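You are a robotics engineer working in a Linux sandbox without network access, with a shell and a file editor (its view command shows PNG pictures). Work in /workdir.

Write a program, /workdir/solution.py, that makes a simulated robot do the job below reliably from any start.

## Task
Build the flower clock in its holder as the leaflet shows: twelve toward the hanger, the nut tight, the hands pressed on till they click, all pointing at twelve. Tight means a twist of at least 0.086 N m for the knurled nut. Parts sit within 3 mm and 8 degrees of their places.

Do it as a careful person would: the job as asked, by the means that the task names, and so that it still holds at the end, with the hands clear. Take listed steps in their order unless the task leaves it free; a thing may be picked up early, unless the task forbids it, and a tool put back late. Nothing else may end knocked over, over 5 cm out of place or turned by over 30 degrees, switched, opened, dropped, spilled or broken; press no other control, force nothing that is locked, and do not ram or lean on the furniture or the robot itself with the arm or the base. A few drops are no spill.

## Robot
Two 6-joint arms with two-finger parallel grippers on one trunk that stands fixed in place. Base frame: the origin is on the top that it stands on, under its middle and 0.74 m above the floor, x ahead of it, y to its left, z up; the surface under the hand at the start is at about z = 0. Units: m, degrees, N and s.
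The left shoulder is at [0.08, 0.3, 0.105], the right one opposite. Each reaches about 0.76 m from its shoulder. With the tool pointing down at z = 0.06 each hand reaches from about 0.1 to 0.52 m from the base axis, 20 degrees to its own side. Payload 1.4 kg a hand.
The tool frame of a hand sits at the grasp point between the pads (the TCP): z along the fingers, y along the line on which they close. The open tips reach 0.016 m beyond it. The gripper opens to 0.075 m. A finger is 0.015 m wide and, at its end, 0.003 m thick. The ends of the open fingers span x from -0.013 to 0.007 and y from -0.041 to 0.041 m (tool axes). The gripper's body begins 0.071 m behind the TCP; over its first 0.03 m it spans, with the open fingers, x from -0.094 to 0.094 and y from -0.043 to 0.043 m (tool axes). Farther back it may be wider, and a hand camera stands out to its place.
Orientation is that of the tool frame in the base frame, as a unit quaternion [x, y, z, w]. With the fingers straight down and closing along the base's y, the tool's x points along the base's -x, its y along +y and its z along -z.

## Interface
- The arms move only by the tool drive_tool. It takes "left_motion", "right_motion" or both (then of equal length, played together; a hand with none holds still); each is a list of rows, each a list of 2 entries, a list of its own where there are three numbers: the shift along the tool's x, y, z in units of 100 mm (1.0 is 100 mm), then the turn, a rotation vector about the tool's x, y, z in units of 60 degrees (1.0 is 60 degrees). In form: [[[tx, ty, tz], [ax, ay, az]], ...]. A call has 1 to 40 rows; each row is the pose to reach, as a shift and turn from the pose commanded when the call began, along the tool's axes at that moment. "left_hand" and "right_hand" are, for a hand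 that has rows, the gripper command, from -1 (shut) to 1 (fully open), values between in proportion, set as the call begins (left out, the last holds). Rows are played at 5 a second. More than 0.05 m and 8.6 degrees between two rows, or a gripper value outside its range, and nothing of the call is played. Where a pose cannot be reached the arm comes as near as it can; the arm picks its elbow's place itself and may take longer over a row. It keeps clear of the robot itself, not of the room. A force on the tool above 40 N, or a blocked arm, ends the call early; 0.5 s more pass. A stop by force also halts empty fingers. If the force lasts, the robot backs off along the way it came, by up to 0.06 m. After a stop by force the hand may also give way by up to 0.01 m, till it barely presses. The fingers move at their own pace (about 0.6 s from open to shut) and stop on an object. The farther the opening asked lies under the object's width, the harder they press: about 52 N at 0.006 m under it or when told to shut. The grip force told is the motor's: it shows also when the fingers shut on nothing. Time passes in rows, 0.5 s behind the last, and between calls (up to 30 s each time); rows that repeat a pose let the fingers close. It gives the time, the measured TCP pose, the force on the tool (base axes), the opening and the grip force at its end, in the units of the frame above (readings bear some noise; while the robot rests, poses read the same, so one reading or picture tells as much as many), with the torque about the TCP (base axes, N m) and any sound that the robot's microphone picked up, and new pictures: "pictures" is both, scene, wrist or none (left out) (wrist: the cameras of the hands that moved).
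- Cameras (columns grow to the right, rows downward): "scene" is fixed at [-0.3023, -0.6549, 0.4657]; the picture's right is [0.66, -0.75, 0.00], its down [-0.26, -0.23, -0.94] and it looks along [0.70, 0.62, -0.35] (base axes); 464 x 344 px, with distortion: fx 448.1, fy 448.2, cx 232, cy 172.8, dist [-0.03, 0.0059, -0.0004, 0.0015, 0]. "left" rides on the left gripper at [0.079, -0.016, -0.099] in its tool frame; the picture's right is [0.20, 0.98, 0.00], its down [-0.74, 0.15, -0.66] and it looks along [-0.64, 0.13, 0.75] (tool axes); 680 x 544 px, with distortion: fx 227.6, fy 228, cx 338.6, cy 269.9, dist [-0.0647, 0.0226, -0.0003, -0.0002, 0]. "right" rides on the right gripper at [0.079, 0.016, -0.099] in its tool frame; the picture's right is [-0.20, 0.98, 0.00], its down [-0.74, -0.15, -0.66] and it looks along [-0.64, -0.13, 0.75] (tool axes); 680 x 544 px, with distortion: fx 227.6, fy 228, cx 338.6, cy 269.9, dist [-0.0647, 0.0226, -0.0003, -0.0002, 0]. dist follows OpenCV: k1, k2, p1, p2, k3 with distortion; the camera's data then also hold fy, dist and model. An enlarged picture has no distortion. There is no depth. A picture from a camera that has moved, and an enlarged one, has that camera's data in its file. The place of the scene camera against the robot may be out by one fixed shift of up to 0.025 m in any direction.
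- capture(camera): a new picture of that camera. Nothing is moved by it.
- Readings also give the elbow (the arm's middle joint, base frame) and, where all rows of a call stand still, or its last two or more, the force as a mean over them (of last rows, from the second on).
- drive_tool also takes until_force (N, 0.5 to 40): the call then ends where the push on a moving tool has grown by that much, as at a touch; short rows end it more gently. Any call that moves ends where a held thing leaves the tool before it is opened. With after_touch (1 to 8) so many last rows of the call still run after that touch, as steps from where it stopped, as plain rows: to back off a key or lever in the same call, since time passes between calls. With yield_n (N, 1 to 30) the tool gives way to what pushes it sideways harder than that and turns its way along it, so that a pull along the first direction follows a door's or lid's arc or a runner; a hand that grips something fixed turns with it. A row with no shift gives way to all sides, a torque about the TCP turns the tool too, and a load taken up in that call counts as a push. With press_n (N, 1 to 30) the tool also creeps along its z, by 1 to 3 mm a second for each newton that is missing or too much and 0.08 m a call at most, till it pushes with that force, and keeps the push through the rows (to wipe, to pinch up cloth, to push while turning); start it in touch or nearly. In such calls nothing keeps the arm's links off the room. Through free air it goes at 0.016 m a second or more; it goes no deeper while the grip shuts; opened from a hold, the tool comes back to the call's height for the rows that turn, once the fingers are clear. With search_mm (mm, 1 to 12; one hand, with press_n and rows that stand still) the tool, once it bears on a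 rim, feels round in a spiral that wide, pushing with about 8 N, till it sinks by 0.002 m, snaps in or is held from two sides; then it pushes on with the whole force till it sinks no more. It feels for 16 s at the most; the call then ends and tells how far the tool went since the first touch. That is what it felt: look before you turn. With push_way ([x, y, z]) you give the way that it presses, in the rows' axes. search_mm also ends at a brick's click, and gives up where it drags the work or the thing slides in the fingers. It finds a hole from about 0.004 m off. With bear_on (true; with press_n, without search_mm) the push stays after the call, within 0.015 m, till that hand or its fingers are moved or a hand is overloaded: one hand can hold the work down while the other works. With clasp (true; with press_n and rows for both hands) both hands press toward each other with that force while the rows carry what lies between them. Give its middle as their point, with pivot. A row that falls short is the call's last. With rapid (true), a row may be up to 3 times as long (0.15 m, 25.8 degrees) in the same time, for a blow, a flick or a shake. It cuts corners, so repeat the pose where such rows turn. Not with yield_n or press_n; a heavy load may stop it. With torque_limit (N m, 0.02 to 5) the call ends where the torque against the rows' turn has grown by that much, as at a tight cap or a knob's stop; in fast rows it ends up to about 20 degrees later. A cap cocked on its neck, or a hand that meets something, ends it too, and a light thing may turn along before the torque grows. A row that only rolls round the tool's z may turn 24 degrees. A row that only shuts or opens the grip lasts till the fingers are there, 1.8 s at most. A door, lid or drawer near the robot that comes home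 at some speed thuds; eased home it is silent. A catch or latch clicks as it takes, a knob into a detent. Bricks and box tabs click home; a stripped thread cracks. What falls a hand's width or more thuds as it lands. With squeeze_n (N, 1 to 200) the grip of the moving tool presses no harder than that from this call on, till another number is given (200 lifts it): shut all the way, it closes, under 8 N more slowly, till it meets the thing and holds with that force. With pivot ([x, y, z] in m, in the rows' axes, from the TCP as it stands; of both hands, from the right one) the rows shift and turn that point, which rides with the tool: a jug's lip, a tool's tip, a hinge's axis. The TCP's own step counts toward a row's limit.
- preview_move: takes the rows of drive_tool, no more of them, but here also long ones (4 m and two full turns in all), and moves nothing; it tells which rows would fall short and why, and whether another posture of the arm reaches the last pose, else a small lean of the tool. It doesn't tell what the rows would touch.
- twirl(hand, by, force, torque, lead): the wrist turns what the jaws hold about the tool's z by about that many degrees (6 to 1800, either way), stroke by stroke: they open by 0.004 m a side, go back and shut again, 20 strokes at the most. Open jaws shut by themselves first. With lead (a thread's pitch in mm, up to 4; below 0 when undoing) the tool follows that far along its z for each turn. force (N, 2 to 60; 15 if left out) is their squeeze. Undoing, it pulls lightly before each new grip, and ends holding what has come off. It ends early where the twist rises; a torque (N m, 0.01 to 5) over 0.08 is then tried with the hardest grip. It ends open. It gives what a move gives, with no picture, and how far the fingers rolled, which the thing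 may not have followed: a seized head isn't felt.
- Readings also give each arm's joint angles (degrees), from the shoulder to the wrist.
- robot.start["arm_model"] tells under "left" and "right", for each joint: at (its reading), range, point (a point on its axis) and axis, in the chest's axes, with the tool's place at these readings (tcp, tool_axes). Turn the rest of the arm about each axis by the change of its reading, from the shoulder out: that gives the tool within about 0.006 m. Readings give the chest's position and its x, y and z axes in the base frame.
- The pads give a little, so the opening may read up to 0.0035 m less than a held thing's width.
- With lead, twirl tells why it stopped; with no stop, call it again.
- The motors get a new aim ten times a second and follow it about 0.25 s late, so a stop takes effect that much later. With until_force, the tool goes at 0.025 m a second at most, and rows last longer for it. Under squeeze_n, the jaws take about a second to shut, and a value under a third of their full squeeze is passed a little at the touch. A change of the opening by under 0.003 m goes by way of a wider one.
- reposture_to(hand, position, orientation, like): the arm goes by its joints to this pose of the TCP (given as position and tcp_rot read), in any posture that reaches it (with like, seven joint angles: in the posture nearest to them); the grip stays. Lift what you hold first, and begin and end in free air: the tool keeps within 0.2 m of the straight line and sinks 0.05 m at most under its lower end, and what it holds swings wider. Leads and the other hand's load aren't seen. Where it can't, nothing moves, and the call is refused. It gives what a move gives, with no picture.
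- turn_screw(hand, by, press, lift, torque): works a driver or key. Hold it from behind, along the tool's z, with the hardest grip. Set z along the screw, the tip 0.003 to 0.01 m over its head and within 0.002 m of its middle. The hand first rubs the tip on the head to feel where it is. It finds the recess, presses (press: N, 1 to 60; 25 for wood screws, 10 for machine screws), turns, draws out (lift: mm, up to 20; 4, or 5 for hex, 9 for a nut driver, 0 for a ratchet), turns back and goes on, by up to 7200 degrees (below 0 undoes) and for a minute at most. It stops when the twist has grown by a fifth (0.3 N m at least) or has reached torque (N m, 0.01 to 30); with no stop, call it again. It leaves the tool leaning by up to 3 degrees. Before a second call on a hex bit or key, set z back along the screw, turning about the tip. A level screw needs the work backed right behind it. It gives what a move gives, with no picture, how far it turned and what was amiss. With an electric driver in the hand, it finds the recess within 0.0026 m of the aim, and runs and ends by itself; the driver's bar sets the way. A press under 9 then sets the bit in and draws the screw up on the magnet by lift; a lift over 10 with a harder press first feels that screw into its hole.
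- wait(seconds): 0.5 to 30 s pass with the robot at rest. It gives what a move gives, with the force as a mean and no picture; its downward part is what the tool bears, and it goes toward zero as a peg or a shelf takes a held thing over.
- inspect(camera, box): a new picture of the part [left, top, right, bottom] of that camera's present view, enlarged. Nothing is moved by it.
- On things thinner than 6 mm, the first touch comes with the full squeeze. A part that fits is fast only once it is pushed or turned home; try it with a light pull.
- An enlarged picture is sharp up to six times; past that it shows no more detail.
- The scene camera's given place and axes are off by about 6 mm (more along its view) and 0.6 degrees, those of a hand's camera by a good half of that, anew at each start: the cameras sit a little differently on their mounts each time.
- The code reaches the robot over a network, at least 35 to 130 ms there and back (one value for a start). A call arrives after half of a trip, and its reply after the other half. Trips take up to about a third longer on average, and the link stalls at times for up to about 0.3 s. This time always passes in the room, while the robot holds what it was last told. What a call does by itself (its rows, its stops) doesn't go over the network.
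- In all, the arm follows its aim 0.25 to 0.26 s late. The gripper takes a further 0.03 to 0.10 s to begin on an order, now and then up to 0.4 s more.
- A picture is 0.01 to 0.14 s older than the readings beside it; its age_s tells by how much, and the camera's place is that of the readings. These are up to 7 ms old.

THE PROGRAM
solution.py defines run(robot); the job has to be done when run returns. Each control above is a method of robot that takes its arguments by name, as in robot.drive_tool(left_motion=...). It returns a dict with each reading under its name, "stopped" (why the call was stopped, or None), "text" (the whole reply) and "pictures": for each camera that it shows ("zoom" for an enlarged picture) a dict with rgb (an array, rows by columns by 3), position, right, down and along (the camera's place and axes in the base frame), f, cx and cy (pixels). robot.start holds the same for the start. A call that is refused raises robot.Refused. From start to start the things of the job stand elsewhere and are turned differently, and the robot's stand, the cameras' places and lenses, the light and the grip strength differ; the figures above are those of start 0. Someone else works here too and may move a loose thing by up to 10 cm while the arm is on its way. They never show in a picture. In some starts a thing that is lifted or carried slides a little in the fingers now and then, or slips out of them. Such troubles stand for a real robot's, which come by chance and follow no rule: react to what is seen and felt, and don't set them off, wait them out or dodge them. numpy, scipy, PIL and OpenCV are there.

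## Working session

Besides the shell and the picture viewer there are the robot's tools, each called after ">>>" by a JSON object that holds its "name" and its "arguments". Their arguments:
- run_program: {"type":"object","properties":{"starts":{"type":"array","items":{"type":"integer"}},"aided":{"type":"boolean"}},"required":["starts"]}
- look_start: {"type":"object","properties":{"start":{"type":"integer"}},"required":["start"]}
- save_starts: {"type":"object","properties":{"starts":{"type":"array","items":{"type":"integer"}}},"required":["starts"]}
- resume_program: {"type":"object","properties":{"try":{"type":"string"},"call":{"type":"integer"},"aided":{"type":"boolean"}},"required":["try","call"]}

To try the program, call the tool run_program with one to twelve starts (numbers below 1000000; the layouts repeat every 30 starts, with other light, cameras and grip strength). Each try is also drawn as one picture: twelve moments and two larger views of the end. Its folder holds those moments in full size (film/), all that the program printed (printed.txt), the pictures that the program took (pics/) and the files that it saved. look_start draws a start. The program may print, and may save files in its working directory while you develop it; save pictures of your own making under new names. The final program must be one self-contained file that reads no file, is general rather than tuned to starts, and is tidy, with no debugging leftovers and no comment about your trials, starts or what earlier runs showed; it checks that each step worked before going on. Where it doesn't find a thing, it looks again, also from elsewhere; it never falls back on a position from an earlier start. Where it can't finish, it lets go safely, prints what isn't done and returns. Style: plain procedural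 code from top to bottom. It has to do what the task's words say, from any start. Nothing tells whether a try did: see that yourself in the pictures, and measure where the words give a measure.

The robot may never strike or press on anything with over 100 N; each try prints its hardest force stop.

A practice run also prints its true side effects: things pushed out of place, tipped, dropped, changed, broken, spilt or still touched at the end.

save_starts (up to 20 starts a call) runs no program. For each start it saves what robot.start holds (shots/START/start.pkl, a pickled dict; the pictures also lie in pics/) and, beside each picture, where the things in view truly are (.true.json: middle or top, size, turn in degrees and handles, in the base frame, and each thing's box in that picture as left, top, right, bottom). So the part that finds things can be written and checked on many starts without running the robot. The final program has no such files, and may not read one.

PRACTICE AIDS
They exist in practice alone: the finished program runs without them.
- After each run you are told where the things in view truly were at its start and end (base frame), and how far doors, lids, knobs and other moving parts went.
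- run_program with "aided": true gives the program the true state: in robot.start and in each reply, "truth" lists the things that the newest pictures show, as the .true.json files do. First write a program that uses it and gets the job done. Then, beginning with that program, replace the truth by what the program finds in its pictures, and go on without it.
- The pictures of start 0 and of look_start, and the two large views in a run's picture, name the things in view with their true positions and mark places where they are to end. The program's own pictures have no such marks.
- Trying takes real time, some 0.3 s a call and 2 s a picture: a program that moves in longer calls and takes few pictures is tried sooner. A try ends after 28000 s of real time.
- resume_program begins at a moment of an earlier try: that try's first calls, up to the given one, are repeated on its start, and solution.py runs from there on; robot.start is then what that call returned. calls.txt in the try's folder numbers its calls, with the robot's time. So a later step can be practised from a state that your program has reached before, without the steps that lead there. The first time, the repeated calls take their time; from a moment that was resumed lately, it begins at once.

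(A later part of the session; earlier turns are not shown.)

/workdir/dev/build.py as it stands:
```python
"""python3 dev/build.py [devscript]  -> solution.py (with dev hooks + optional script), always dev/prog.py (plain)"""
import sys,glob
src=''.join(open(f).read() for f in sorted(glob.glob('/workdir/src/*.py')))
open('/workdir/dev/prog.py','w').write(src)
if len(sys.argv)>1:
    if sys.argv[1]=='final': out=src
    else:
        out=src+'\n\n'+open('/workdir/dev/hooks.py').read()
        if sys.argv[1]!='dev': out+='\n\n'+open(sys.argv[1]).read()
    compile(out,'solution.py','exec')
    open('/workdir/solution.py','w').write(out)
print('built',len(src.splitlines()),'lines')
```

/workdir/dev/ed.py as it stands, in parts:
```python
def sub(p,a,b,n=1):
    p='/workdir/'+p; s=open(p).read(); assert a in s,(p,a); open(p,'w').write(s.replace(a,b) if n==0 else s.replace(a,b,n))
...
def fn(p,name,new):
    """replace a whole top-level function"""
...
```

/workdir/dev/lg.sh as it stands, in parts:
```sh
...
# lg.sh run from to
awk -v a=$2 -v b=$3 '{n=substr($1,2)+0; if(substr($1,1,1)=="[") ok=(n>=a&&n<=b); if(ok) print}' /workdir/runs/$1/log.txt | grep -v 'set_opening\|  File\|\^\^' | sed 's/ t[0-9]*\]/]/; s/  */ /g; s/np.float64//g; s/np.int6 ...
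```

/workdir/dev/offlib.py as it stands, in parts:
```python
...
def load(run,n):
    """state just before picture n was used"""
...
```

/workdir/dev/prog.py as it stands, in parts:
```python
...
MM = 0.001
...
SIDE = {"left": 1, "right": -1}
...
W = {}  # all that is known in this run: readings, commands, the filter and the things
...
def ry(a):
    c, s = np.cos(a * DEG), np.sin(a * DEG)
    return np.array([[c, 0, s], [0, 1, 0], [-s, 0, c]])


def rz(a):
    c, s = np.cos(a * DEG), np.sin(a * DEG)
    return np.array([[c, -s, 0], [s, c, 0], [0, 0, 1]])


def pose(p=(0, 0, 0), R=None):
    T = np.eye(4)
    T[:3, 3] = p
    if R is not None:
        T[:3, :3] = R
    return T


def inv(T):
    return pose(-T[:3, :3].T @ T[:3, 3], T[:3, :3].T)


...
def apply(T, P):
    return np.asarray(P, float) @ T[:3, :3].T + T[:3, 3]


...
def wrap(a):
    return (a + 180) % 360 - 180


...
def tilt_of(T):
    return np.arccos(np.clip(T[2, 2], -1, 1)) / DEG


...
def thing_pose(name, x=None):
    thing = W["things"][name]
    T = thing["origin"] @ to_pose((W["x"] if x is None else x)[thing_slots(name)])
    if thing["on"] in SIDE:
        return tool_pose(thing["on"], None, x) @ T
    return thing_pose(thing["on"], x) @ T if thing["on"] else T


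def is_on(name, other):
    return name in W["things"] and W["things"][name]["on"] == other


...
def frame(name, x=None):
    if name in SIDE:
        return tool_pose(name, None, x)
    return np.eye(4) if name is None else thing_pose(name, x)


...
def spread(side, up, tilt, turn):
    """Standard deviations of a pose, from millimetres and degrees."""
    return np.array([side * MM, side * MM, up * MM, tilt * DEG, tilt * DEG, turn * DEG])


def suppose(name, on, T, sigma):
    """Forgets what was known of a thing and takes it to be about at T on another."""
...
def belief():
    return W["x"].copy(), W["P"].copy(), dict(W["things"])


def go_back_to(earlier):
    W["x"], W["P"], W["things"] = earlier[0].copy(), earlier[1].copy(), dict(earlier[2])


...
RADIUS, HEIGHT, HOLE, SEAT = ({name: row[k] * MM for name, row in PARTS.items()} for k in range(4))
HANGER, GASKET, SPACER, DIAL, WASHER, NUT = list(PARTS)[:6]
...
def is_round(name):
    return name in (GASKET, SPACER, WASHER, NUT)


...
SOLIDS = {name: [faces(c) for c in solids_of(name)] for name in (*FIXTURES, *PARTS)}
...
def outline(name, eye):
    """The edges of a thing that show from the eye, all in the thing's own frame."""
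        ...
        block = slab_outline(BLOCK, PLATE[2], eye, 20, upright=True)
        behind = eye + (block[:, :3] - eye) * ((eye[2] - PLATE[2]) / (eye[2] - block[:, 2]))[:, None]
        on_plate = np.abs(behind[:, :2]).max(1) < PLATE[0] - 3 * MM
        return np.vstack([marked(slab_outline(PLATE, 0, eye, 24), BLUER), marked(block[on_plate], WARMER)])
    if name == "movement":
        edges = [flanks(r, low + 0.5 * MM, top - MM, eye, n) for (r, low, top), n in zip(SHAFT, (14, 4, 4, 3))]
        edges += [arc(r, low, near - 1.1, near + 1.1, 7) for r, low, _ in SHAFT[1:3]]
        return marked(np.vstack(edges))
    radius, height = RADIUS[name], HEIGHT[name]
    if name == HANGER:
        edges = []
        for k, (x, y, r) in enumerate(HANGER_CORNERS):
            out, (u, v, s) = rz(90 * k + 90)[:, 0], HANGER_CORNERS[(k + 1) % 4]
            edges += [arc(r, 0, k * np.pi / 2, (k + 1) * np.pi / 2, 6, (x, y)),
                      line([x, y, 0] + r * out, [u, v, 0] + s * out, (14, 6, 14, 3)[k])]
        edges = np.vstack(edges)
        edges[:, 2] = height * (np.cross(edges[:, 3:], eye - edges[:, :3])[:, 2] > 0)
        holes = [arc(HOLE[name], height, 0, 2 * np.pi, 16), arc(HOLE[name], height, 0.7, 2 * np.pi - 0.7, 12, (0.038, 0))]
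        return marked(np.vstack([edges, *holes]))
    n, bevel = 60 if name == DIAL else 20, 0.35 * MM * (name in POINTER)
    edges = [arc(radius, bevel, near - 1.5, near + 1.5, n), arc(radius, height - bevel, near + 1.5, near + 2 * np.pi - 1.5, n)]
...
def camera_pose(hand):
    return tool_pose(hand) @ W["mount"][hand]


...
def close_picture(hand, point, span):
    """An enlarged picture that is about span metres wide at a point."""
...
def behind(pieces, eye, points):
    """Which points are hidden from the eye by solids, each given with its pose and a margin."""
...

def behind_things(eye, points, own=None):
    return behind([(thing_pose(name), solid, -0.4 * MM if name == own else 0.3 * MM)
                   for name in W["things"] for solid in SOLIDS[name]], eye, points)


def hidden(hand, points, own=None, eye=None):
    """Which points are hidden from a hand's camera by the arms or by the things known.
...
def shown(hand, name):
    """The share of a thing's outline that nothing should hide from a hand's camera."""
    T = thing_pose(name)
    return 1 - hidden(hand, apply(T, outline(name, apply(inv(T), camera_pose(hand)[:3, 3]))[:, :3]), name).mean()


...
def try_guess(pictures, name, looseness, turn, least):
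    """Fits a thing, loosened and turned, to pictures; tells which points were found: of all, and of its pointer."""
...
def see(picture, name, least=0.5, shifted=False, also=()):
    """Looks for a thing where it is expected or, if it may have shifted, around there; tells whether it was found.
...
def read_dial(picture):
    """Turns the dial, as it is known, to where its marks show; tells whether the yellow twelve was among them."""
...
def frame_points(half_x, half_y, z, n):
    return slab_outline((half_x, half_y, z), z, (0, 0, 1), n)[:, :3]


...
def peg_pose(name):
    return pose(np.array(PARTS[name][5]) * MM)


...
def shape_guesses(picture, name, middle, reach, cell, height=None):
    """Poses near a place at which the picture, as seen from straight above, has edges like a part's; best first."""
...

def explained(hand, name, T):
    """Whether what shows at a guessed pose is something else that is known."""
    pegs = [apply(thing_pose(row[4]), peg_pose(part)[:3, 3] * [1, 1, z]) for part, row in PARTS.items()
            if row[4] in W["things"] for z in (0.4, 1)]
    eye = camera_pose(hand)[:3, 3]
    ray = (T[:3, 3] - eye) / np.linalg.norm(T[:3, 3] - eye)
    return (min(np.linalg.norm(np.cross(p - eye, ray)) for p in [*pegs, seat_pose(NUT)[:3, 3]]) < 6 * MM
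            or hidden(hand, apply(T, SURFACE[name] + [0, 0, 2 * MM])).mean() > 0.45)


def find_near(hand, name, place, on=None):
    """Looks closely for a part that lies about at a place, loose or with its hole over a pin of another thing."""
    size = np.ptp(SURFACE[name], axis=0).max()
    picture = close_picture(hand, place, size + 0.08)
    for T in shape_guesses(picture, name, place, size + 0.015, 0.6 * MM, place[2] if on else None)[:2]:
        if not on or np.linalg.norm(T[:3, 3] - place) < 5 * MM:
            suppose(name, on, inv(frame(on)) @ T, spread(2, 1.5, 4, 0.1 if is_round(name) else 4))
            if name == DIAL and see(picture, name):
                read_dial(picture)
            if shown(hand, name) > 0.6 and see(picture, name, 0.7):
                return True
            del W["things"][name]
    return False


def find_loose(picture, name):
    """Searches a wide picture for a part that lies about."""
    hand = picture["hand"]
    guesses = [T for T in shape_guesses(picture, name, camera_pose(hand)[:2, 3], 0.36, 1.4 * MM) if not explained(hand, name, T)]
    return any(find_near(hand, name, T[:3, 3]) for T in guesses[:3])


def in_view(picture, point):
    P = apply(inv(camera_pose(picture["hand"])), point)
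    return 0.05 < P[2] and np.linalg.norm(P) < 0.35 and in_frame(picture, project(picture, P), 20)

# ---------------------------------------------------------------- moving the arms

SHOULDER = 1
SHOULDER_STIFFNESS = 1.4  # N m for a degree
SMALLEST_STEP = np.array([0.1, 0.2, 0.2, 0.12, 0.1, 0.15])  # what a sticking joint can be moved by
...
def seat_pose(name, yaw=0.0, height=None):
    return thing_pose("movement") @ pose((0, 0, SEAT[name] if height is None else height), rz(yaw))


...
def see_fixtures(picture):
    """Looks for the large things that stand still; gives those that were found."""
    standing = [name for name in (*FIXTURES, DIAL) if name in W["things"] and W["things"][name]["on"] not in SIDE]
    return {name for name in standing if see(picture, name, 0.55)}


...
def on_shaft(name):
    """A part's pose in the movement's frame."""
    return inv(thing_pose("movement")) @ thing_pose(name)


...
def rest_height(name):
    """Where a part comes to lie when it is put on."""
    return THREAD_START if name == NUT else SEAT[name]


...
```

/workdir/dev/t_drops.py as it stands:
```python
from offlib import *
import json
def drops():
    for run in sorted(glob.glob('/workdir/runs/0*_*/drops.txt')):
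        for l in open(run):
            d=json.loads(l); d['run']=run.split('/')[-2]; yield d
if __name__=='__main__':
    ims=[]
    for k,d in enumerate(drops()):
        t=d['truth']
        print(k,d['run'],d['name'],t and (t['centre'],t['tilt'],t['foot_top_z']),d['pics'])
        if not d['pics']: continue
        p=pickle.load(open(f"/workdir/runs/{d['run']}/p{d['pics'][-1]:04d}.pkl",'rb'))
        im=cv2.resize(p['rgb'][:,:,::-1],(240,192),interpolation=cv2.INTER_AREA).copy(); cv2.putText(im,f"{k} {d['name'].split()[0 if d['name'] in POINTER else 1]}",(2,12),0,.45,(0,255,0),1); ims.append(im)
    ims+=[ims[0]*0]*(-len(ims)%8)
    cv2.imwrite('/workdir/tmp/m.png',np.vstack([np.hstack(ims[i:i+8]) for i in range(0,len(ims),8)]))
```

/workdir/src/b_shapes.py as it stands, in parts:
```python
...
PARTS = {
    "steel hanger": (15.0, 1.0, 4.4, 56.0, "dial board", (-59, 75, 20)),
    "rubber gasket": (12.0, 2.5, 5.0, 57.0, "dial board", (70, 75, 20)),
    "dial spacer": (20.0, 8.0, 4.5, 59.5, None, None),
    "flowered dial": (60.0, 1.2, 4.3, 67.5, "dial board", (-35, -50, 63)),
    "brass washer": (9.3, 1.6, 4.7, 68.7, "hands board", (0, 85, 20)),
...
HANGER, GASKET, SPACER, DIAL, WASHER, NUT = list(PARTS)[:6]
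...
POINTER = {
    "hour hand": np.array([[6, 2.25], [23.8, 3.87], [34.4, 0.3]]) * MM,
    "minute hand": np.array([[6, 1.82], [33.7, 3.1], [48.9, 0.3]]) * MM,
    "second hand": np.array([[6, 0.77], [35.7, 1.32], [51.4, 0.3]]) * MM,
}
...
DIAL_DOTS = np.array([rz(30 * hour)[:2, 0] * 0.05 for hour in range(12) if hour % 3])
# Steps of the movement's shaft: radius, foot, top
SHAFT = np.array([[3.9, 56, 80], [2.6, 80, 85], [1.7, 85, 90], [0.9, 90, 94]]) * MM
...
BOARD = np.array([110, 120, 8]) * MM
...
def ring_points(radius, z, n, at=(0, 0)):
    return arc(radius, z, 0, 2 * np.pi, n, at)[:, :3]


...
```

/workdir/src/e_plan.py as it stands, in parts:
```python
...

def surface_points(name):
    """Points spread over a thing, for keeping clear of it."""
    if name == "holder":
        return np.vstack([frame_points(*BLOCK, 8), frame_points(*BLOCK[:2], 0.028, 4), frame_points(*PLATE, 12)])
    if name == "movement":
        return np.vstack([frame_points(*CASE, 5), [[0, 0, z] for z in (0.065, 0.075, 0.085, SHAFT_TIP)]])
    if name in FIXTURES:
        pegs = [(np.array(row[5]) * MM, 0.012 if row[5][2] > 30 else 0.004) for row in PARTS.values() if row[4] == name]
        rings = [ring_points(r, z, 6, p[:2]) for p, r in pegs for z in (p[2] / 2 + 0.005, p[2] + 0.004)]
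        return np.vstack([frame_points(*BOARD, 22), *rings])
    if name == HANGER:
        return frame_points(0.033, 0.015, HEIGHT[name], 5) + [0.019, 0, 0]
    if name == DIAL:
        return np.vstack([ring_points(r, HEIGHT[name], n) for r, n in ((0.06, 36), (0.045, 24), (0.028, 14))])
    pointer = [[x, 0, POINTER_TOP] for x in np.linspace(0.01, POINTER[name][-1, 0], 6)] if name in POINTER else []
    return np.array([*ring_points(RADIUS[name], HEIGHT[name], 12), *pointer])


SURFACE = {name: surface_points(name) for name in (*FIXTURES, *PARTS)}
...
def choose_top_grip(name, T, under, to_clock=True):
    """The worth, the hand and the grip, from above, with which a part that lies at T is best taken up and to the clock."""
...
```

View /workdir/tmp/m.png

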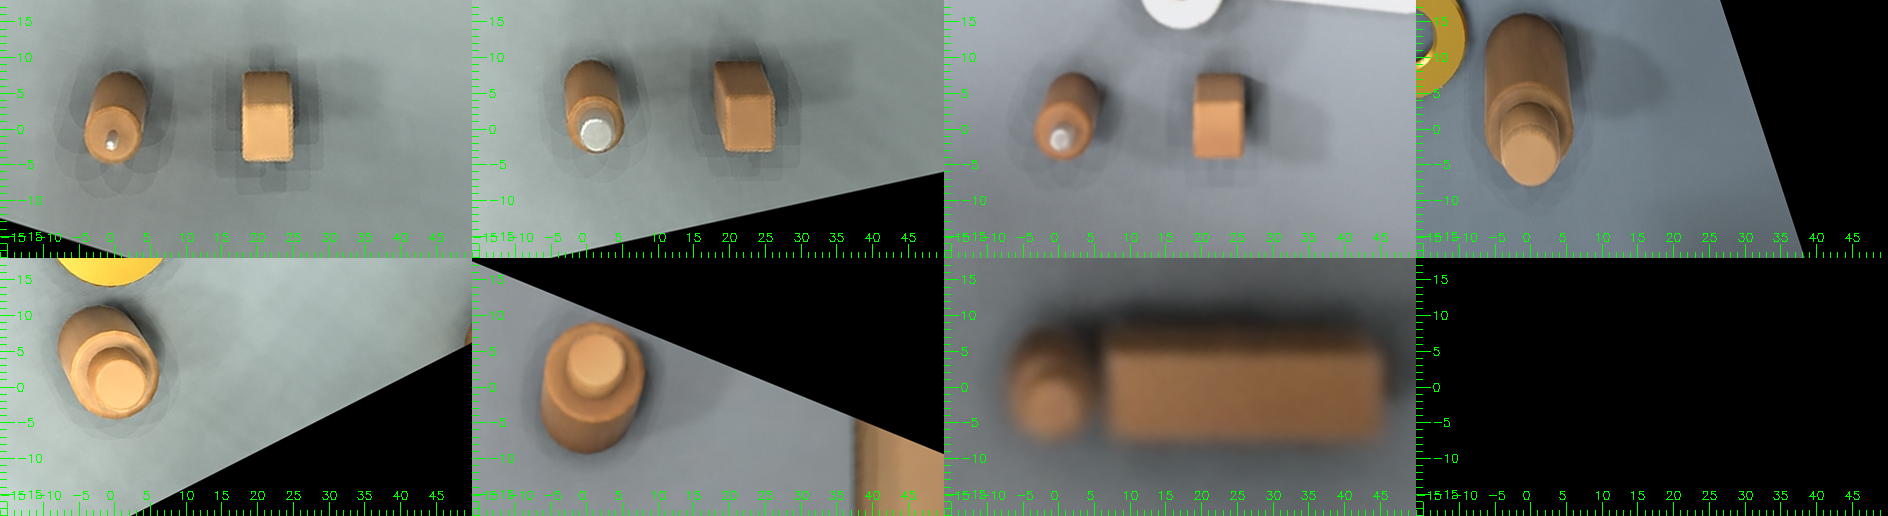

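```bash
cd /workdir; mkdir -p bak/027; cp -r src bak/027/; cat > tmp/e1.py <<'E'
import sys; sys.path.insert(0,'/workdir/dev')
from ed import *
sub('/workdir/src/b_shapes.py','''# Steps of the movement's shaft''','''# The wooden blocks behind the pegs on which long parts rest: middle, half length, half width
RESTS = {HANGER: np.array([27, 19, 6]) * MM, **{name: np.array([22, 3.5, 4]) * MM for name in POINTER}}
# Steps of the movement's shaft''')
sub('/workdir/src/e_plan.py','''def surface_points(name):''','''def peg_points(name):
    """Points on the peg that a part comes on, and on its rest, in the board's frame."""
    place = peg_pose(name)[:3, 3]
    if name == DIAL:
        return np.vstack([ring_points(0.012, z, 8) for z in (-0.04, -0.02, 0)]) + place
    radius = 4 * MM if name in POINTER else 6.5 * MM
    points = [ring_points(radius, z, 8) for z in (-7 * MM, 0)] + [ring_points(0.6 * radius, radius, 4)]
    if name in RESTS:
        middle, length, width = RESTS[name]
        points += [frame_points(length, width, z, 2 + int(length / 0.004)) + [middle, 0, 0] for z in (-7 * MM, 0)]
    return np.vstack(points) + place


def surface_points(name):''')
sub('/workdir/src/e_plan.py','''        pegs = [(np.array(row[5]) * MM, 0.012 if row[5][2] > 30 else 0.004) for row in PARTS.values() if row[4] == name]
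        rings = [ring_points(r, z, 6, p[:2]) for p, r in pegs for z in (p[2] / 2 + 0.005, p[2] + 0.004)]
        return np.vstack([frame_points(*BOARD, 22), *rings])
''','''        return np.vstack([frame_points(*BOARD, 22), *(peg_points(part) for part, row in PARTS.items() if row[4] == name)])
''')
E
python3 tmp/e1.py; python3 dev/build.py; cat dev/ed.py; cat > dev/t_drops2.py <<'E'
from t_drops import *
import offlib
def true_pose(name,t):
    R=rz(t['yaw']+90); off={HANGER:0.019,'hour hand':0.0135,'minute hand':0.0205,'second hand':0.022}.get(name,0)
    return pose(np.r_[t['centre'][:2],t['foot_top_z'][0]]-R@[off,0,0],R)
if __name__=='__main__':
  sel=[int(a) for a in sys.argv[2:]]
  for k,d in enumerate(drops()):
    if sel and k not in sel: continue
    t=d['truth']; name=d['name']; T0=true_pose(name,t); out=f"{k} {name[:6]} tilt{t['tilt']} yaw{wrap(t['yaw']+90):.0f}"
    p=load(d['run'],d['pics'][0]); hand=p['hand']; see_fixtures(p); t0=time.time()
    g=[T for T in shape_guesses(p,name,camera_pose(hand)[:2,3],0.36,1.4*MM) if not explained(hand,name,T)]
    mid=lambda T:apply(T,SURFACE[name].mean(0))
    rank=[i for i,T in enumerate(g) if np.linalg.norm((mid(T)-t['centre'])[:2])<0.02]
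    out+=f" rank{rank[:1]}/{len(g)}"
    c=load(d['run'],d['pics'][1]); offlib.close_picture=lambda *a:c
    ok=find_near(hand,name,g[rank[0]][:3,3] if rank else T0[:3,3])
    out+=f" near{int(ok)}"
    if ok: T=thing_pose(name); out+=f" err{(T[:3,3]-T0[:3,3])*1000} tl{tilt_of(T):.0f}"
    else: suppose(name,None,T0,spread(1,1,1,1))
    if 'g' in sys.argv[1]:
        for n in list(W['things']):
            if n!=name and n in PARTS and is_on(n,None): del W['things'][n]
        for tc in (True,False):
            r=choose_top_grip(name,thing_pose(name),0,tc); out+=' | '+(f"{r[1][0]} w{r[0]:.2f} l{180-tilt_of(r[2]):.0f}" if r else 'NONE')
    print(out,f"{time.time()-t0:.0f}s",flush=True)
E
cd dev; time python3 t_drops2.py g | sed 's/  */ /g'
```

```text
built 2360 lines
def sub(p,a,b,n=1):
    p='/workdir/'+p; s=open(p).read(); assert a in s,(p,a); open(p,'w').write(s.replace(a,b) if n==0 else s.replace(a,b,n))
def cut(p,a,b,new):
    """replace from marker a up to (not including) marker b"""
    p='/workdir/'+p; s=open(p).read(); i=s.index(a); j=s.index(b,i+1) if b else len(s); open(p,'w').write(s[:i]+new+s[j:])
def fn(p,name,new):
    """replace a whole top-level function"""
    import re
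    p='/workdir/'+p; s=open(p).read(); i=s.index(f'def {name}(');
    assert i==0 or s[i-1]=='\n',name
    m=re.search(r'\n\n\n(?=\S)',s[i:]); j=i+m.start()+3 if m else len(s)
    new=new.strip('\n')
    open(p,'w').write(s[:i]+(new+('\n\n\n' if m else '\n') if new else '')+s[j:])
0 brass tilt180 yaw73 rank[0]/5 near1 err[3.72 1.64 0.7 ] tl2 | r w1.20 l10 | r w1.20 l10 1s
1 knurle tilt146 yaw172 rank[1]/8 near0 | r w1.18 l10 | r w1.18 l10 1s
2 hour h tilt0 yaw-20 rank[0]/8 near1 err[ 5.13 -1.35 -1.21] tl3 | NONE | NONE 4s
3 minute tilt90 yaw71 rank[2]/11 near0 | NONE | r w-1.00 l40 4s
4 second tilt0 yaw-160 rank[0]/11 near1 err[ 6.08 -1.93 -0.53] tl3 | NONE | r w-1.28 l30 3s
5 steel tilt180 yaw91 rank[]/11 near0 | NONE | l w0.32 l30 4s
6 rubber tilt37 yaw-47 rank[]/3 near0 | l w0.68 l10 | l w1.12 l10 3s
7 dial s tilt0 yaw30 rank[0]/10 near1 err[ 2.7 -3.38 -0.94] tl1 | l w1.20 l10 | l w1.20 l10 1s
8 brass tilt180 yaw119 rank[0]/4 near1 err[ 2.21 -4.11 0.29] tl3 | r w0.95 l20 | r w1.13 l10 1s
9 knurle tilt0 yaw15 rank[1]/8 near1 err[ 2.95 -3.25 0.73] tl1 | l w1.20 l10 | r w1.20 l10 1s
10 hour h tilt142 yaw175 rank[0]/7 near0 | NONE | NONE 3s
11 minute tilt0 yaw-77 rank[0]/8 near1 err[10.52 1.26 -1.08] tl1 | l w1.13 l10 | l w1.13 l10 3s
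12 second tilt0 yaw9 rank[0]/12 near1 err[ 1.49 -5.56 -0.51] tl3 | r w0.83 l25 | r w1.20 l10 4s
13 brass tilt180 yaw-12 rank[0]/5 near1 err[ 3.88 -6.35 0.2 ] tl3 | r w0.98 l20 | r w1.20 l10 1s
14 knurle tilt180 yaw-168 rank[1]/6 near1 err[ 5.57 -4.93 0.56] tl1 | l w1.20 l10 | l w1.20 l10 1s
15 hour h tilt92 yaw-102 rank[2]/7 near0 | l w0.09 l30 | l w0.54 l35 3s
16 minute tilt174 yaw-1 rank[0]/4 near1 err[50.57 -3.43 2.95] tl2 | NONE | NONE 3s
17 second tilt0 yaw-20 rank[]/5 near1 err[ 8.1 -3.88 0.06] tl2 | NONE | NONE 3s
18 brass tilt0 yaw21 rank[0]/5 near1 err[-8.45 1.94 -0.65] tl1 | r w1.09 l10 | r w1.09 l10 1s
19 knurle tilt0 yaw58 rank[1]/9 near1 err[-9.75 3.76 -0.16] tl3 | r w0.58 l25 | r w0.58 l25 5s
20 hour h tilt0 yaw11 rank[0]/9 near1 err[-9.56 1.06 -1.41] tl2 | r w1.15 l10 | r w1.15 l10 3s
21 minute tilt0 yaw8 rank[]/9 near1 err[-8.27 -0.86 -1.55] tl2 | r w1.15 l10 | r w1.19 l10 3s
22 second tilt0 yaw59 rank[0]/11 near1 err[-7.17 1.69 -0.81] tl2 | r w1.15 l10 | r w1.16 l10 3s
23 steel tilt180 yaw136 rank[0]/7 near1 err[-0.2 4.35 0.24] tl2 | l w0.98 l10 | l w0.98 l10 4s
24 rubber tilt0 yaw-20 rank[0]/7 near1 err[ 1.38 6.43 -0.45] tl2 | l w0.65 l20 | l w0.65 l35 3s
25 dial s tilt0 yaw-132 rank[0]/7 near1 err[5.91 0.64 0.12] tl1 | r w1.18 l10 | r w1.18 l10 1s
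26 brass tilt0 yaw-51 rank[0]/4 near1 err[ 6.82 0.68 -0.4 ] tl2 | r w-0.10 l30 | r w0.55 l35 4s
27 knurle tilt180 yaw-85 rank[0]/7 near1 err[ 6.39 -1.46 -0.58] tl10 | l w1.20 l10 | r w1.20 l10 1s
28 hour h tilt0 yaw45 rank[0]/4 near1 err[ 5.95 -0.59 -1.76] tl1 | r w0.38 l10 | r w0.48 l0 3s
29 minute tilt0 yaw7 rank[0]/11 near1 err[ 8.61 -3.05 -1.08] tl2 | r w0.79 l10 | r w1.00 l0 4s
30 second tilt0 yaw0 rank[1]/11 near1 err[ 8.5 -2.72 -0.63] tl3 | r w1.03 l15 | r w1.20 l10 3s
31 brass tilt0 yaw-5 rank[0]/6 near1 err[-4.62 3.67 -0.33] tl2 | r w1.20 l10 | r w1.20 l10 1s
32 knurle tilt180 yaw-37 rank[0]/7 near0 | r w1.02 l10 | r w1.02 l10 2s
33 hour h tilt0 yaw-133 rank[0]/3 near1 err[-1.14 7.28 -1.14] tl3 | NONE | NONE 3s
34 minute tilt0 yaw-16 rank[0]/10 near1 err[-3.61 4.88 -0.7 ] tl2 | NONE | NONE 3s
35 second tilt7 yaw14 rank[1]/11 near1 err[-4.77 5.38 0.95] tl2 | r w1.16 l10 | r w1.20 l10 3s
36 brass tilt0 yaw2 rank[5]/8 near0 | l w1.12 l10 | l w1.12 l10 1s
37 knurle tilt0 yaw-16 rank[0]/7 near1 err[ 2.45 -0.84 -0.11] tl0 | r w0.98 l20 | r w1.19 l10 3s
38 hour h tilt0 yaw-11 rank[0]/8 near1 err[ 3.26 -2.41 -1.3 ] tl3 | r w0.81 l25 | r w1.17 l10 4s
39 minute tilt0 yaw-13 rank[0]/8 near1 err[ 1.83 -3.03 -1. ] tl2 | r w0.81 l25 | r w1.17 l10 4s
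40 second tilt0 yaw-23 rank[0]/12 near1 err[-0.48 -2.02 -0.32] tl3 | r w0.82 l25 | r w1.18 l10 4s
41 steel tilt0 yaw-17 rank[0]/7 near1 err[ 4.18 -0.31 0.18] tl2 | l w0.72 l15 | l w0.72 l15 5s
42 rubber tilt33 yaw-82 rank[]/3 near0 | l w0.75 l10 | l w1.12 l10 4s
43 brass tilt180 yaw78 rank[0]/6 near1 err[ 0.42 -2.3 -0.07] tl3 | r w1.10 l15 | r w1.19 l10 3s
44 knurle tilt0 yaw5 rank[0]/11 near1 err[-0.56 -3.16 -0.12] tl4 | l w1.20 l10 | l w1.20 l10 1s
45 hour h tilt0 yaw0 rank[0]/7 near1 err[ 1.78 -0.91 -1.17] tl2 | l w1.15 l10 | r w1.15 l10 4s
46 minute tilt58 yaw-84 rank[3]/11 near0 | NONE | NONE 4s
47 second tilt0 yaw-1 rank[0]/10 near0 | l w0.74 l15 | l w0.74 l15 5sTraceback (most recent call last):
  File "/workdir/tmp/e1.py", line 3, in <module>
    sub('/workdir/src/b_shapes.py','''# Steps of the movement's shaft''','''# The wooden blocks behind the pegs on which long parts rest: middle, half length, half width
    ~~~^^^^^^^^^^^^^^^^^^^^^^^^^^^^^^^^^^^^^^^^^^^^^^^^^^^^^^^^^^^^^^^^^^^^^^^^^^^^^^^^^^^^^^^^^^^^^^^^^^^^^^^^^^^^^^^^^^^^^^^^^^^^^^^^^^^^^^^^^^^^^^^^^^^^^^^^^^^^^^^^^^
    RESTS = {HANGER: np.array([27, 19, 6]) * MM, **{name: np.array([22, 3.5, 4]) * MM for name in POINTER}}
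    ^^^^^^^^^^^^^^^^^^^^^^^^^^^^^^^^^^^^^^^^^^^^^^^^^^^^^^^^^^^^^^^^^^^^^^^^^^^^^^^^^^^^^^^^^^^^^^^^^^^^^^^
    # Steps of the movement's shaft''')
    ^^^^^^^^^^^^^^^^^^^^^^^^^^^^^^^^^^^
  File "/workdir/dev/ed.py", line 2, in sub
    p='/workdir/'+p; s=open(p).read(); assert a in s,(p,a); open(p,'w').write(s.replace(a,b) if n==0 else s.replace(a,b,n))
                       ~~~~^^^
FileNotFoundError: [Errno 2] No such file or directory: '/workdir//workdir/src/b_shapes.py'

real	2m23.209s
user	2m27.378s
sys	0m5.284s
```

```bash
cd /workdir; sed -i 's#/workdir/src/#src/#g' tmp/e1.py; python3 tmp/e1.py; python3 dev/build.py; grep -H "MISHAP\|left the tool" runs/*/log.txt | sed 's#runs/##; s#/log.txt##' | cut -c1-150; for r in runs/*; do echo -n "$(basename $r | sed 's/_start/:/'):$(grep -c '\] close_in' $r/log.txt 2>/dev/null) "; done
```

```text
built 2373 lines
015_start0:[523 t804] CALL drive_tool stopped in row 19 (right hand): the held thing left the tool; the commanded pose is now the measured one ['stopp
015_start0:[524 t805] stroke 6 stopped in row 19 (right hand): the held thing left the tool; the commanded pose is now the measured one [ 9.06  8.81 8
016_start1:[289 t302] CALL drive_tool stopped in row 12 (left hand): the held thing left the tool; the commanded pose is now the measured one ['stoppe
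016_start1:[290 t303] MISHAP the dial spacer slipped out of the fingers
016_start4:[37 t46] MISHAP the fingers missed the steel hanger
016_start4:[56 t66] MISHAP the fingers missed the steel hanger
016_start4:[73 t85] MISHAP the fingers missed the steel hanger
017_start30:[187 t195] MISHAP the dial spacer was missed by the fingers
017_start30:[245 t258] MISHAP the dial spacer is not where it was
017_start30:[303 t324] MISHAP the dial spacer is not where it was
017_start34:[144 t153] MISHAP the dial spacer was missed by the fingers
017_start34:[186 t198] MISHAP the dial spacer was missed by the fingers
017_start34:[229 t251] MISHAP the dial spacer was missed by the fingers
017_start38:[468 t714] CALL drive_tool stopped in row 19 (left hand): the held thing left the tool; the commanded pose is now the measured one ['stopp
017_start38:[469 t715] swing left (2 calls) -> stopped in row 19 (left hand): the held thing left the tool; the commanded pose is now the measured one
017_start38:[471 t717] nut_stroke left (8 calls) -> stopped in row 19 (left hand): the held thing left the tool; the commanded pose is now the measure
017_start40:[286 t328] CALL drive_tool stopped in row 12 (right hand): the held thing left the tool; the commanded pose is now the measured one ['hear
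017_start40:[287 t329] MISHAP the brass washer slipped out of the fingers
017_start40:[326 t380] MISHAP the brass washer is not where it was
017_start40:[343 t417] MISHAP the brass washer is not where it was
017_start43:[562 t820] CALL drive_tool stopped in row 14 (left hand): the held thing left the tool; the commanded pose is now the measured one ['stopp
017_start43:[563 t821] swing left (2 calls) -> stopped in row 14 (left hand): the held thing left the tool; the commanded pose is now the measured one
017_start43:[565 t824] nut_stroke left (9 calls) -> stopped in row 14 (left hand): the held thing left the tool; the commanded pose is now the measure
017_start43:[782 t1084] MISHAP the hour hand is not on its seat
018_start69:[152 t163] MISHAP dial spacer is not where it was
018_start73:[209 t226] MISHAP flowered dial is not where it was
018_start73:[281 t341] MISHAP flowered dial is not where it was
018_start73:[308 t402] MISHAP flowered dial is not where it was
018_start76:[105 t111] CALL drive_tool ['heard: thud', 'stopped in row 24 (left hand): the held thing left the tool; the commanded pose is now the mea
018_start76:[106 t112] MISHAP rubber gasket slipped out of the fingers
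027_start28:[87 t101] MISHAP dial spacer is not where it was
002:1: 003:8: 004:0: 005:0: 006:0: 007:0: 007:10: 007:2: 007:3: 008:0: 008:2: 008:3: 008:4: 009:0: 009:2: 010:0:0 011:0:0 012:0:0 013:0:0 014:0:0 015:0:0 016:0:0 016:1:0 016:14:0 016:2:0 016:3:0 016:4:0 016:5:0 016:9:0 017:30:0 017:31:0 017:32:0 017:33:0 017:34:0 017:35:0 017:36:0 017:38:0 017:39:0 017:40:0 017:43:0 017:44:0 018:60:0 018:61:0 018:62:0 018:63:0 018:64:0 018:65:0 018:66:0 018:68:0 018:69:0 018:70:0 018:73:0 018:76:0 019:62:0 019:63:0 019:65:0 019:67:0 019:68:0 019:69:0 019:71:0 019:72:0 019:73:0 019:74:0 019:75:0 019:76:0 020:72: 021:102: 021:103: 021:105: 021:106: 021:107: 021:90: 021:92: 021:93: 021:95: 021:96: 021:98: 021:99: 022:100: 022:101: 022:104: 022:108: 022:109: 022:122: 022:125: 022:129: 022:91: 022:94: 022:97: 022:99: 023:121: 023:126: 023:130: 023:131: 023:133: 023:136: 023:137: 023:152: 023:155: 023:159: 023:185: 023:189: 024:20: 024:21: 024:22: 024:23: 024:24: 024:25: 024:26: 024:27: 024:28: 024:29: 025:22: 026:26:9 026:28:9 027:201:8 027:204:9 027:207:8 027:210:8 027:216:8 027:22:8 027:23:8 027:28:8 
```

```bash
cd /workdir; cat runs/01[89]*/log.txt runs/02[67]*/log.txt | grep "\] study_shaft\|\] study " | sed 's/.*\] //; s/ ([0-9]* calls)//; s/left //; s/right //' | awk '{print $1,$2,$3,$5}' | sort | uniq -c | awk '{printf "%s %s %s %s:%s; ", $2,$3,$4,$5,$1}'; echo; grep -h "\] study_shaft.*False" runs/02[67]*/log.txt | cut -c1-200 | head; cat dev/draw.py | head -30
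```

```text
spin-0 w10.6  :1; spin-0 w10.7  :7; spin-0 w10.8  :3; spin-0 w10.9  :1; spin-0 w11.0  :32; spin-0 w11.1  :13; spin-0 w11.2  :15; spin-0 w11.3  :15; spin-0 w17.6  :1; spin-0 w17.8  :2; spin-0 w17.9  :1; spin-0 w18.0  :3; spin-0 w18.1  :4; spin-0 w18.3  :1; spin-0 w23.1  :1; spin-0 w23.2  :4; spin-0 w28.7  :4; spin-0 w28.8  :12; spin-0 w28.9  :11; spin-0 w29.0  :21; spin-0 w29.1  :12; spin-0 w29.2  :14; spin-0 w29.3  :13; spin-0 w29.4  :13; spin-0 w29.7  :5; spin-0 w37.4  :4; spin-0 w37.5  :2; spin-0 w37.6  :4; spin-0 w38.5  :3; spin-1 w10.7  :12; spin-1 w10.9  :37; spin-1 w11.0  :14; spin-1 w11.1  :2; spin-1 w11.2  :3; spin-1 w11.3  :4; spin-1 w11.6  :3; spin-1 w23.1  :4; spin-1 w28.9  :1; spin-1 w29.3  :3; spin-1 w39.1  :4; spin-11 w10.9  :1; spin-12 w10.9  :3; spin-13 w10.9  :1; spin-13 w11.0  :3; spin-14 w10.9  :2; spin-14 w22.3  :1; spin-15 w10.9  :1; spin-15 w17.3  :3; spin-15 w17.7  :6; spin-15 w17.8  :3; spin-15 w21.9  :4; spin-15 w22.2  :1; spin-15 w22.3  :7; spin-15 w22.4  :4; spin-15 w22.8  :4; spin-16 w10.9  :7; spin-17 w10.9  :3; spin-2 w10.7  :1; spin-2 w10.8  :6; spin-2 w10.9  :23; spin-2 w11.0  :2; spin-2 w11.1  :1; spin-20 w10.9  :1; spin-21 w10.3  :1; spin-22 w10.3  :7; spin-25 w10.3  :1; spin-29 w22.7  :2; spin-29 w23.0  :3; spin-3 w10.8  :16; spin-3 w10.9  :5; spin-30 w17.4  :4; spin-30 w18.0  :3; spin-30 w18.1  :3; spin-30 w22.7  :2; spin-30 w22.8  :4; spin-30 w23.0  :13; spin-30 w37.6  :1; spin-31 w10.7  :5; spin-31 w37.6  :3; spin-32 w10.7  :2; spin-33 w10.3  :1; spin-38 w10.7  :1; spin-4 w10.9  :1; spin-4 w11.0  :1; spin-4 w11.1  :1; spin-4 w11.2  :1; spin-42 w11.1  :4; spin-44 w22.7  :2; spin-45 w17.5  :3; spin-45 w17.6  :3; spin-45 w17.7  :9; spin-45 w17.8  :7; spin-45 w18.1  :3; spin-45 w22.6  :4; spin-45 w22.7  :2; spin-45 w23.0  :4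; spin-5 w10.7  :2; spin-5 w11.3  :1; spin-6 w10.7  :2; spin-6 w11.0  :1; spin-60 w22.2  :4; spin-60 w22.7  :4; spin-60 w38.6  :3; spin-60 w38.8  :1; spin-62 w38.8  :4; spin-7 w10.7  :1; spin-7 w11.4  :1; spin-74 w37.4  :1; spin-75 w23.0  :4; spin-75 w23.1  :4; spin-75 w23.4  :4; spin-75 w37.4  :1; spin-76 w37.4  :3; spin-87 w39.0  :4; spin0 w10.6  :4; spin0 w10.7  :5; spin0 w10.8  :6; spin0 w10.9  :3; spin0 w11.0  :77; spin0 w11.1  :46; spin0 w11.2  :18; spin0 w11.3  :11; spin0 w17.8  :3; spin0 w17.9  :1; spin0 w18.1  :5; spin0 w18.3  :2; spin0 w23.0  :5; spin0 w23.1  :8; spin0 w23.2  :1; spin0 w28.8  :9; spin0 w29.0  :1; spin0 w29.1  :4; spin0 w29.2  :9; spin0 w37.4  :4; spin0 w37.5  :3; spin0 w38.4  :4; spin1 w10.5  :1; spin1 w10.6  :9; spin1 w10.7  :39; spin1 w10.8  :1; spin1 w11.0  :34; spin1 w11.1  :11; spin1 w11.2  :31; spin1 w11.3  :15; spin1 w11.4  :1; spin1 w18.0  :3; spin1 w18.1  :5; spin1 w22.8  :4; spin1 w23.0  :3; spin1 w23.1  :3; spin1 w23.2  :3; spin1 w38.5  :1; spin12 w10.7  :3; spin13 w10.9  :3; spin14 w37.5  :2; spin14 w38.5  :1; spin15 w17.5  :3; spin15 w22.4  :4; spin15 w37.3  :2; spin15 w37.5  :1; spin15 w37.6  :1; spin15 w37.8  :2; spin15 w38.5  :3; spin16 w37.6  :2; spin17 w10.5  :6; spin2 w10.5  :1; spin2 w10.6  :4; spin2 w10.7  :4; spin2 w11.0  :6; spin2 w11.1  :3; spin2 w11.2  :7; spin2 w11.3  :3; spin2 w11.4  :5; spin2 w18.2  :3; spin2 w23.2  :1; spin2 w39.0  :4; spin20 w11.3  :4; spin26 w10.8  :2; spin3 w10.5  :2; spin3 w10.7  :1; spin3 w11.0  :2; spin3 w11.2  :3; spin3 w11.3  :1; spin3 w38.4  :4; spin30 w38.7  :4; spin4 w11.0  :1; spin4 w11.2  :1; spin4 w11.3  :1; spin44 w39.2  :1; spin45 w17.5  :3; spin45 w17.8  :9; spin45 w18.0  :3; spin45 w39.2  :3; spin46 w37.5  :2; spin47 w37.5  :3; spin5 w10.6  :1; spin5 w11.0  :1; spin5 w11.2  :1; spin5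 w11.3  :1; spin58 w39.1  :1; spin59 w17.8  :1; spin59 w39.1  :1; spin6 w10.6  :3; spin60 w17.2  :1; spin60 w17.3  :2; spin60 w17.4  :3; spin60 w17.5  :1; spin60 w17.6  :5; spin60 w17.8  :5; spin60 w17.9  :6; spin60 w37.5  :4; spin60 w37.6  :2; spin60 w38.6  :4; spin60 w39.1  :2; spin61 w37.6  :1; spin63 w37.6  :1; spin67 w38.8  :3; spin7 w11.3  :3; spin72 w38.8  :1; spin74 w38.6  :1; spin75 w17.2  :3; spin75 w17.3  :3; spin75 w17.9  :3; spin75 w18.2  :3; spin75 w38.6  :3; spin75 w38.8  :4; spin88 w39.1  :2; spin89 w39.1  :1; spin90 w39.1  :1; study brass washer True:142; study dial spacer False:2; study dial spacer True:148; study hour hand True:199; study knurled nut True:166; study minute hand True:115; study rubber gasket True:161; study second hand True:175; study steel hanger True:229; 
def overlay(picture, names, scale=1):
    im=cv2.resize(np.ascontiguousarray(picture['rgb'][:,:,::-1]),None,fx=scale,fy=scale,interpolation=cv2.INTER_CUBIC)
    h=picture['hand']
    for name in names:
        if name=='fingers':
            e=finger_outline(h,opening(h)); T=inv(W['mount'][h])
        else:
            if name not in W['things']: continue
            T=inv(camera_pose(h))@thing_pose(name); e=visible_outline(picture,name,T)
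        if not len(e): continue
        for u in project(picture,apply(T,e[:,:3])):
            u=((u+.5)*scale-.5)
            if np.abs(u).max()<5000: cv2.circle(im,(int(u[0]*8),int(u[1]*8)),8,(0,255,0) if name not in('movement','fingers') else (255,0,255),-1,cv2.LINE_AA,3)
    return im
```

```bash
cd /workdir; cat runs/01[89]*/log.txt runs/02[67]*/log.txt | grep -o "\] study_shaft [a-z ]*([0-9]* calls) -> [A-Za-z]*" | sed 's/\] study_shaft//; s/ ([0-9]* calls)//; s/left //; s/right //' | sort | uniq -c | tr -s ' ' | tr '\n' ';'
```

```text
 70 brass washer -> True; 117 dial spacer -> True; 3 hour hand -> False; 275 hour hand -> True; 65 knurled nut -> True; 174 minute hand -> True; 118 rubber gasket -> True; 1 second hand -> False; 200 second hand -> True; 5 steel hanger -> False; 127 steel hanger -> True;
```

```bash
cd /workdir; cat > tmp/e2.py <<'E'
import sys; sys.path.insert(0,'/workdir/dev')
from ed import *
B,C,D,P,F,Z=('src/'+n+'.py' for n in 'b_shapes c_vision d_motion e_plan f_tasks z_run'.split())
sub(B,'''    radius, height = RADIUS[name], HEIGHT[name]
    if name == HANGER:
        edges = []''','''    radius, height = RADIUS[name], HEIGHT[name]
    if eye[2] < 0 and name not in POINTER:
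        return outline(name, eye * [1, 1, -1] + [0, 0, height]) * [1, 1, -1, 1, 1, -1, 1] + height * np.eye(7)[2]
    if name == HANGER:
        edges = []''')
fn(C,'behind_things','''
def lies_under(name, other):
    """Whether a part lies on the shaft under another one."""
    return other in PARTS and name in PARTS and is_on(name, "movement") and SEAT[name] < SEAT[other] and not is_on(other, None)


def behind_things(eye, points, own=None):
    return behind([(thing_pose(name), solid, -0.4 * MM if name == own else 0.3 * MM)
                   for name in W["things"] if not lies_under(name, own) for solid in SOLIDS[name]], eye, points)
''')
fn(C,'explained','''
def explained(hand, name, T):
    """Whether what shows at a guessed pose is something else that is known."""
    pins = [apply(thing_pose(row[4]), peg_pose(part)[:3, 3] * [1, 1, z]) for part, row in PARTS.items()
            if row[4] in W["things"] for z in (0.4, 1)] + [seat_pose(NUT)[:3, 3]]
    eye = camera_pose(hand)[:3, 3]
    ray = (T[:3, 3] - eye) / np.linalg.norm(T[:3, 3] - eye)
    return (is_round(name) and min(np.linalg.norm(np.cross(p - eye, ray)) for p in pins) < 6 * MM
            or hidden(hand, apply(T, SURFACE[name] + [0, 0, 2 * MM])).mean() > 0.45)


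def likeliest(picture, name, on, poses, sigma, least):
    """Takes a part to be near that one of some poses from which its outline is found best; False if it is found from none."""
    before = after = belief()
    best = 0
    for T in poses:
        go_back_to(before)
        suppose(name, on, inv(frame(on)) @ T, sigma)
        if name == DIAL and see(picture, name):
            read_dial(picture)
        found, _ = try_guess([picture], name, 0, 0, least)
        evidence = found.sum() - 2 * (~found).sum()
        if found.mean() >= least and evidence > best and shown(picture["hand"], name) > (0.35 if on in SIDE else 0.55):
            best, after = evidence, belief()
    go_back_to(after)
    return best > 0


def attitudes(*tilts):
    return [rz(heading) @ ry(tilt) for tilt in tilts for heading in range(0, 360, 24)]


def leaning_poses(hand, name, T):
    """Poses of a part that leans on something, or stands on its rim, where one that lies flat would show at T."""
    inner = SURFACE[name].mean(0) * [1, 1, 0.5]
    middle = apply(T, inner)
    ray = camera_pose(hand)[:3, 3] - middle
    tipped = [T[:3, :3] @ rz(a) @ ry(20) @ rz(-a) for a in range(0, 360, 45)]
    for R in attitudes(25, 55, 85) if is_round(name) else tipped:
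        rise = ((SURFACE[name] - inner) @ R[2]).max() - inner[2]
        yield pose(middle + ray * rise / ray[2] - R @ inner, R)
''')
fn(C,'find_near','''
def find_near(hand, name, place, on=None):
    """Looks closely for a part that lies about at a place, loose or with its hole over a pin of another thing."""
    size, turn = np.ptp(SURFACE[name], axis=0).max(), 0.1 if is_round(name) else 5
    picture = close_picture(hand, place, size + 0.08)
    if on == "movement":
        see(picture, on)
    flat = shape_guesses(picture, name, place, size + 0.015, 0.6 * MM, place[2])[:3]
    if on:
        flat = [T for T in flat if np.linalg.norm(T[:3, 3] - place) < 5 * MM] + [pose(place, frame(on)[:3, :3])]
    if likeliest(picture, name, on, flat, spread(1, 0.7, 2, turn) if on == "movement" else spread(2, 1.5, 4, turn), 0.7):
        if on != "movement" or np.linalg.norm(on_shaft(name)[:3, 3] - [0, 0, rest_height(name)]) < 3 * MM:
            return True
        del W["things"][name]
    if name not in W["taken"] or name == DIAL:
        return False
    if on == "movement":
        hung = [seat_pose(name, 0, z) @ pose(R=R) for z in (0.076, 0.083, 0.09) if z > SEAT[name] + MM for R in attitudes(25)]
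        return likeliest(picture, name, on, hung, spread(1, 2.5, 10, 2 * turn), 0.8)
    return any(likeliest(picture, name, None, leaning_poses(hand, name, T), spread(2.5, 2.5, 10, turn), 0.8) for T in flat[:1])
''')
sub(C,'for T in guesses[:3])','for T in guesses[:3 + 2 * (name in W["taken"])])')
E
python3 tmp/e2.py; python3 dev/build.py; cd dev; sed -i 's/    ok=find_near(hand,name,g\[rank\[0\]\]\[:3,3\] if rank else T0\[:3,3\])/    W["taken"]={name}; ok=find_near(hand,name,on_axis(rest_height(name)),"movement") if k in (6,42) else find_near(hand,name,g[rank[0]][:3,3] if rank else T0[:3,3])\n    if sel: cv2.imwrite(f"\/workdir\/tmp\/d{k}.jpg",overlay(c,[name]))/' t_drops2.py; time python3 t_drops2.py v | sed 's/  */ /g; s/err\[[^]]*\]//' | awk '{printf "%s | ",$0; if(NR%3==0) print ""}'
```

```text
built 2418 lines
0 brass tilt180 yaw73 rank[0]/5 near1  tl2 0s | 1 knurle tilt146 yaw172 rank[1]/8 near1  tl38 6s | 2 hour h tilt0 yaw-20 rank[0]/8 near1  tl3 4s | 
3 minute tilt90 yaw71 rank[3]/12 near0 5s | 4 second tilt0 yaw-160 rank[0]/12 near1  tl3 4s | 5 steel tilt180 yaw91 rank[]/12 near0 5s | 
6 rubber tilt37 yaw-47 rank[]/3 near1  tl33 4s | 7 dial s tilt0 yaw30 rank[0]/10 near1  tl1 0s | 8 brass tilt180 yaw119 rank[0]/4 near1  tl3 0s | 
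9 knurle tilt0 yaw15 rank[1]/8 near1  tl1 0s | 10 hour h tilt142 yaw175 rank[0]/7 near0 4s | 11 minute tilt0 yaw-77 rank[0]/8 near1  tl1 3s | 
12 second tilt0 yaw9 rank[0]/12 near1  tl3 4s | 13 brass tilt180 yaw-12 rank[0]/5 near1  tl3 0s | 14 knurle tilt180 yaw-168 rank[1]/6 near1  tl1 0s | 
15 hour h tilt92 yaw-102 rank[1]/10 near0 4s | 16 minute tilt174 yaw-1 rank[0]/4 near1  tl2 3s | 17 second tilt0 yaw-20 rank[]/5 near1  tl1 4s | 
18 brass tilt0 yaw21 rank[0]/5 near1  tl1 0s | 19 knurle tilt0 yaw58 rank[1]/9 near1  tl3 1s | 20 hour h tilt0 yaw11 rank[0]/10 near1  tl3 4s | 
21 minute tilt0 yaw8 rank[]/11 near1  tl2 4s | 22 second tilt0 yaw59 rank[0]/12 near1  tl2 5s | 23 steel tilt180 yaw136 rank[0]/8 near1  tl2 5s | 
24 rubber tilt0 yaw-20 rank[0]/7 near1  tl2 1s | 25 dial s tilt0 yaw-132 rank[0]/7 near1  tl1 0s | 26 brass tilt0 yaw-51 rank[0]/4 near1  tl2 0s | 
27 knurle tilt180 yaw-85 rank[0]/7 near1  tl10 0s | 28 hour h tilt0 yaw45 rank[0]/5 near1  tl1 4s | 29 minute tilt0 yaw7 rank[0]/12 near1  tl2 4s | 
30 second tilt0 yaw0 rank[1]/12 near1  tl3 4s | 31 brass tilt0 yaw-5 rank[0]/6 near1  tl2 0s | 32 knurle tilt180 yaw-37 rank[0]/7 near1  tl1 5s | 
33 hour h tilt0 yaw-133 rank[1]/5 near1  tl2 3s | 34 minute tilt0 yaw-16 rank[0]/12 near1  tl2 3s | 35 second tilt7 yaw14 rank[1]/12 near1  tl2 3s | 
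36 brass tilt0 yaw2 rank[5]/8 near1  tl5 4s | 37 knurle tilt0 yaw-16 rank[0]/7 near1  tl0 0s | 38 hour h tilt0 yaw-11 rank[0]/9 near1  tl3 3s | 
39 minute tilt0 yaw-13 rank[0]/11 near1  tl2 3s | 40 second tilt0 yaw-23 rank[0]/12 near1  tl3 3s | 41 steel tilt0 yaw-17 rank[0]/8 near1  tl2 5s | 
42 rubber tilt33 yaw-82 rank[]/3 near1  tl34 6s | 43 brass tilt180 yaw78 rank[0]/6 near1  tl3 1s | 44 knurle tilt0 yaw5 rank[0]/11 near1  tl4 0s | 
45 hour h tilt0 yaw0 rank[0]/7 near1  tl2 4s | 46 minute tilt58 yaw-84 rank[3]/11 near0 4s | 47 second tilt0 yaw-1 rank[0]/10 near1  tl3 5s | 
real	2m27.172s
user	2m37.483s
sys	0m5.928s
```

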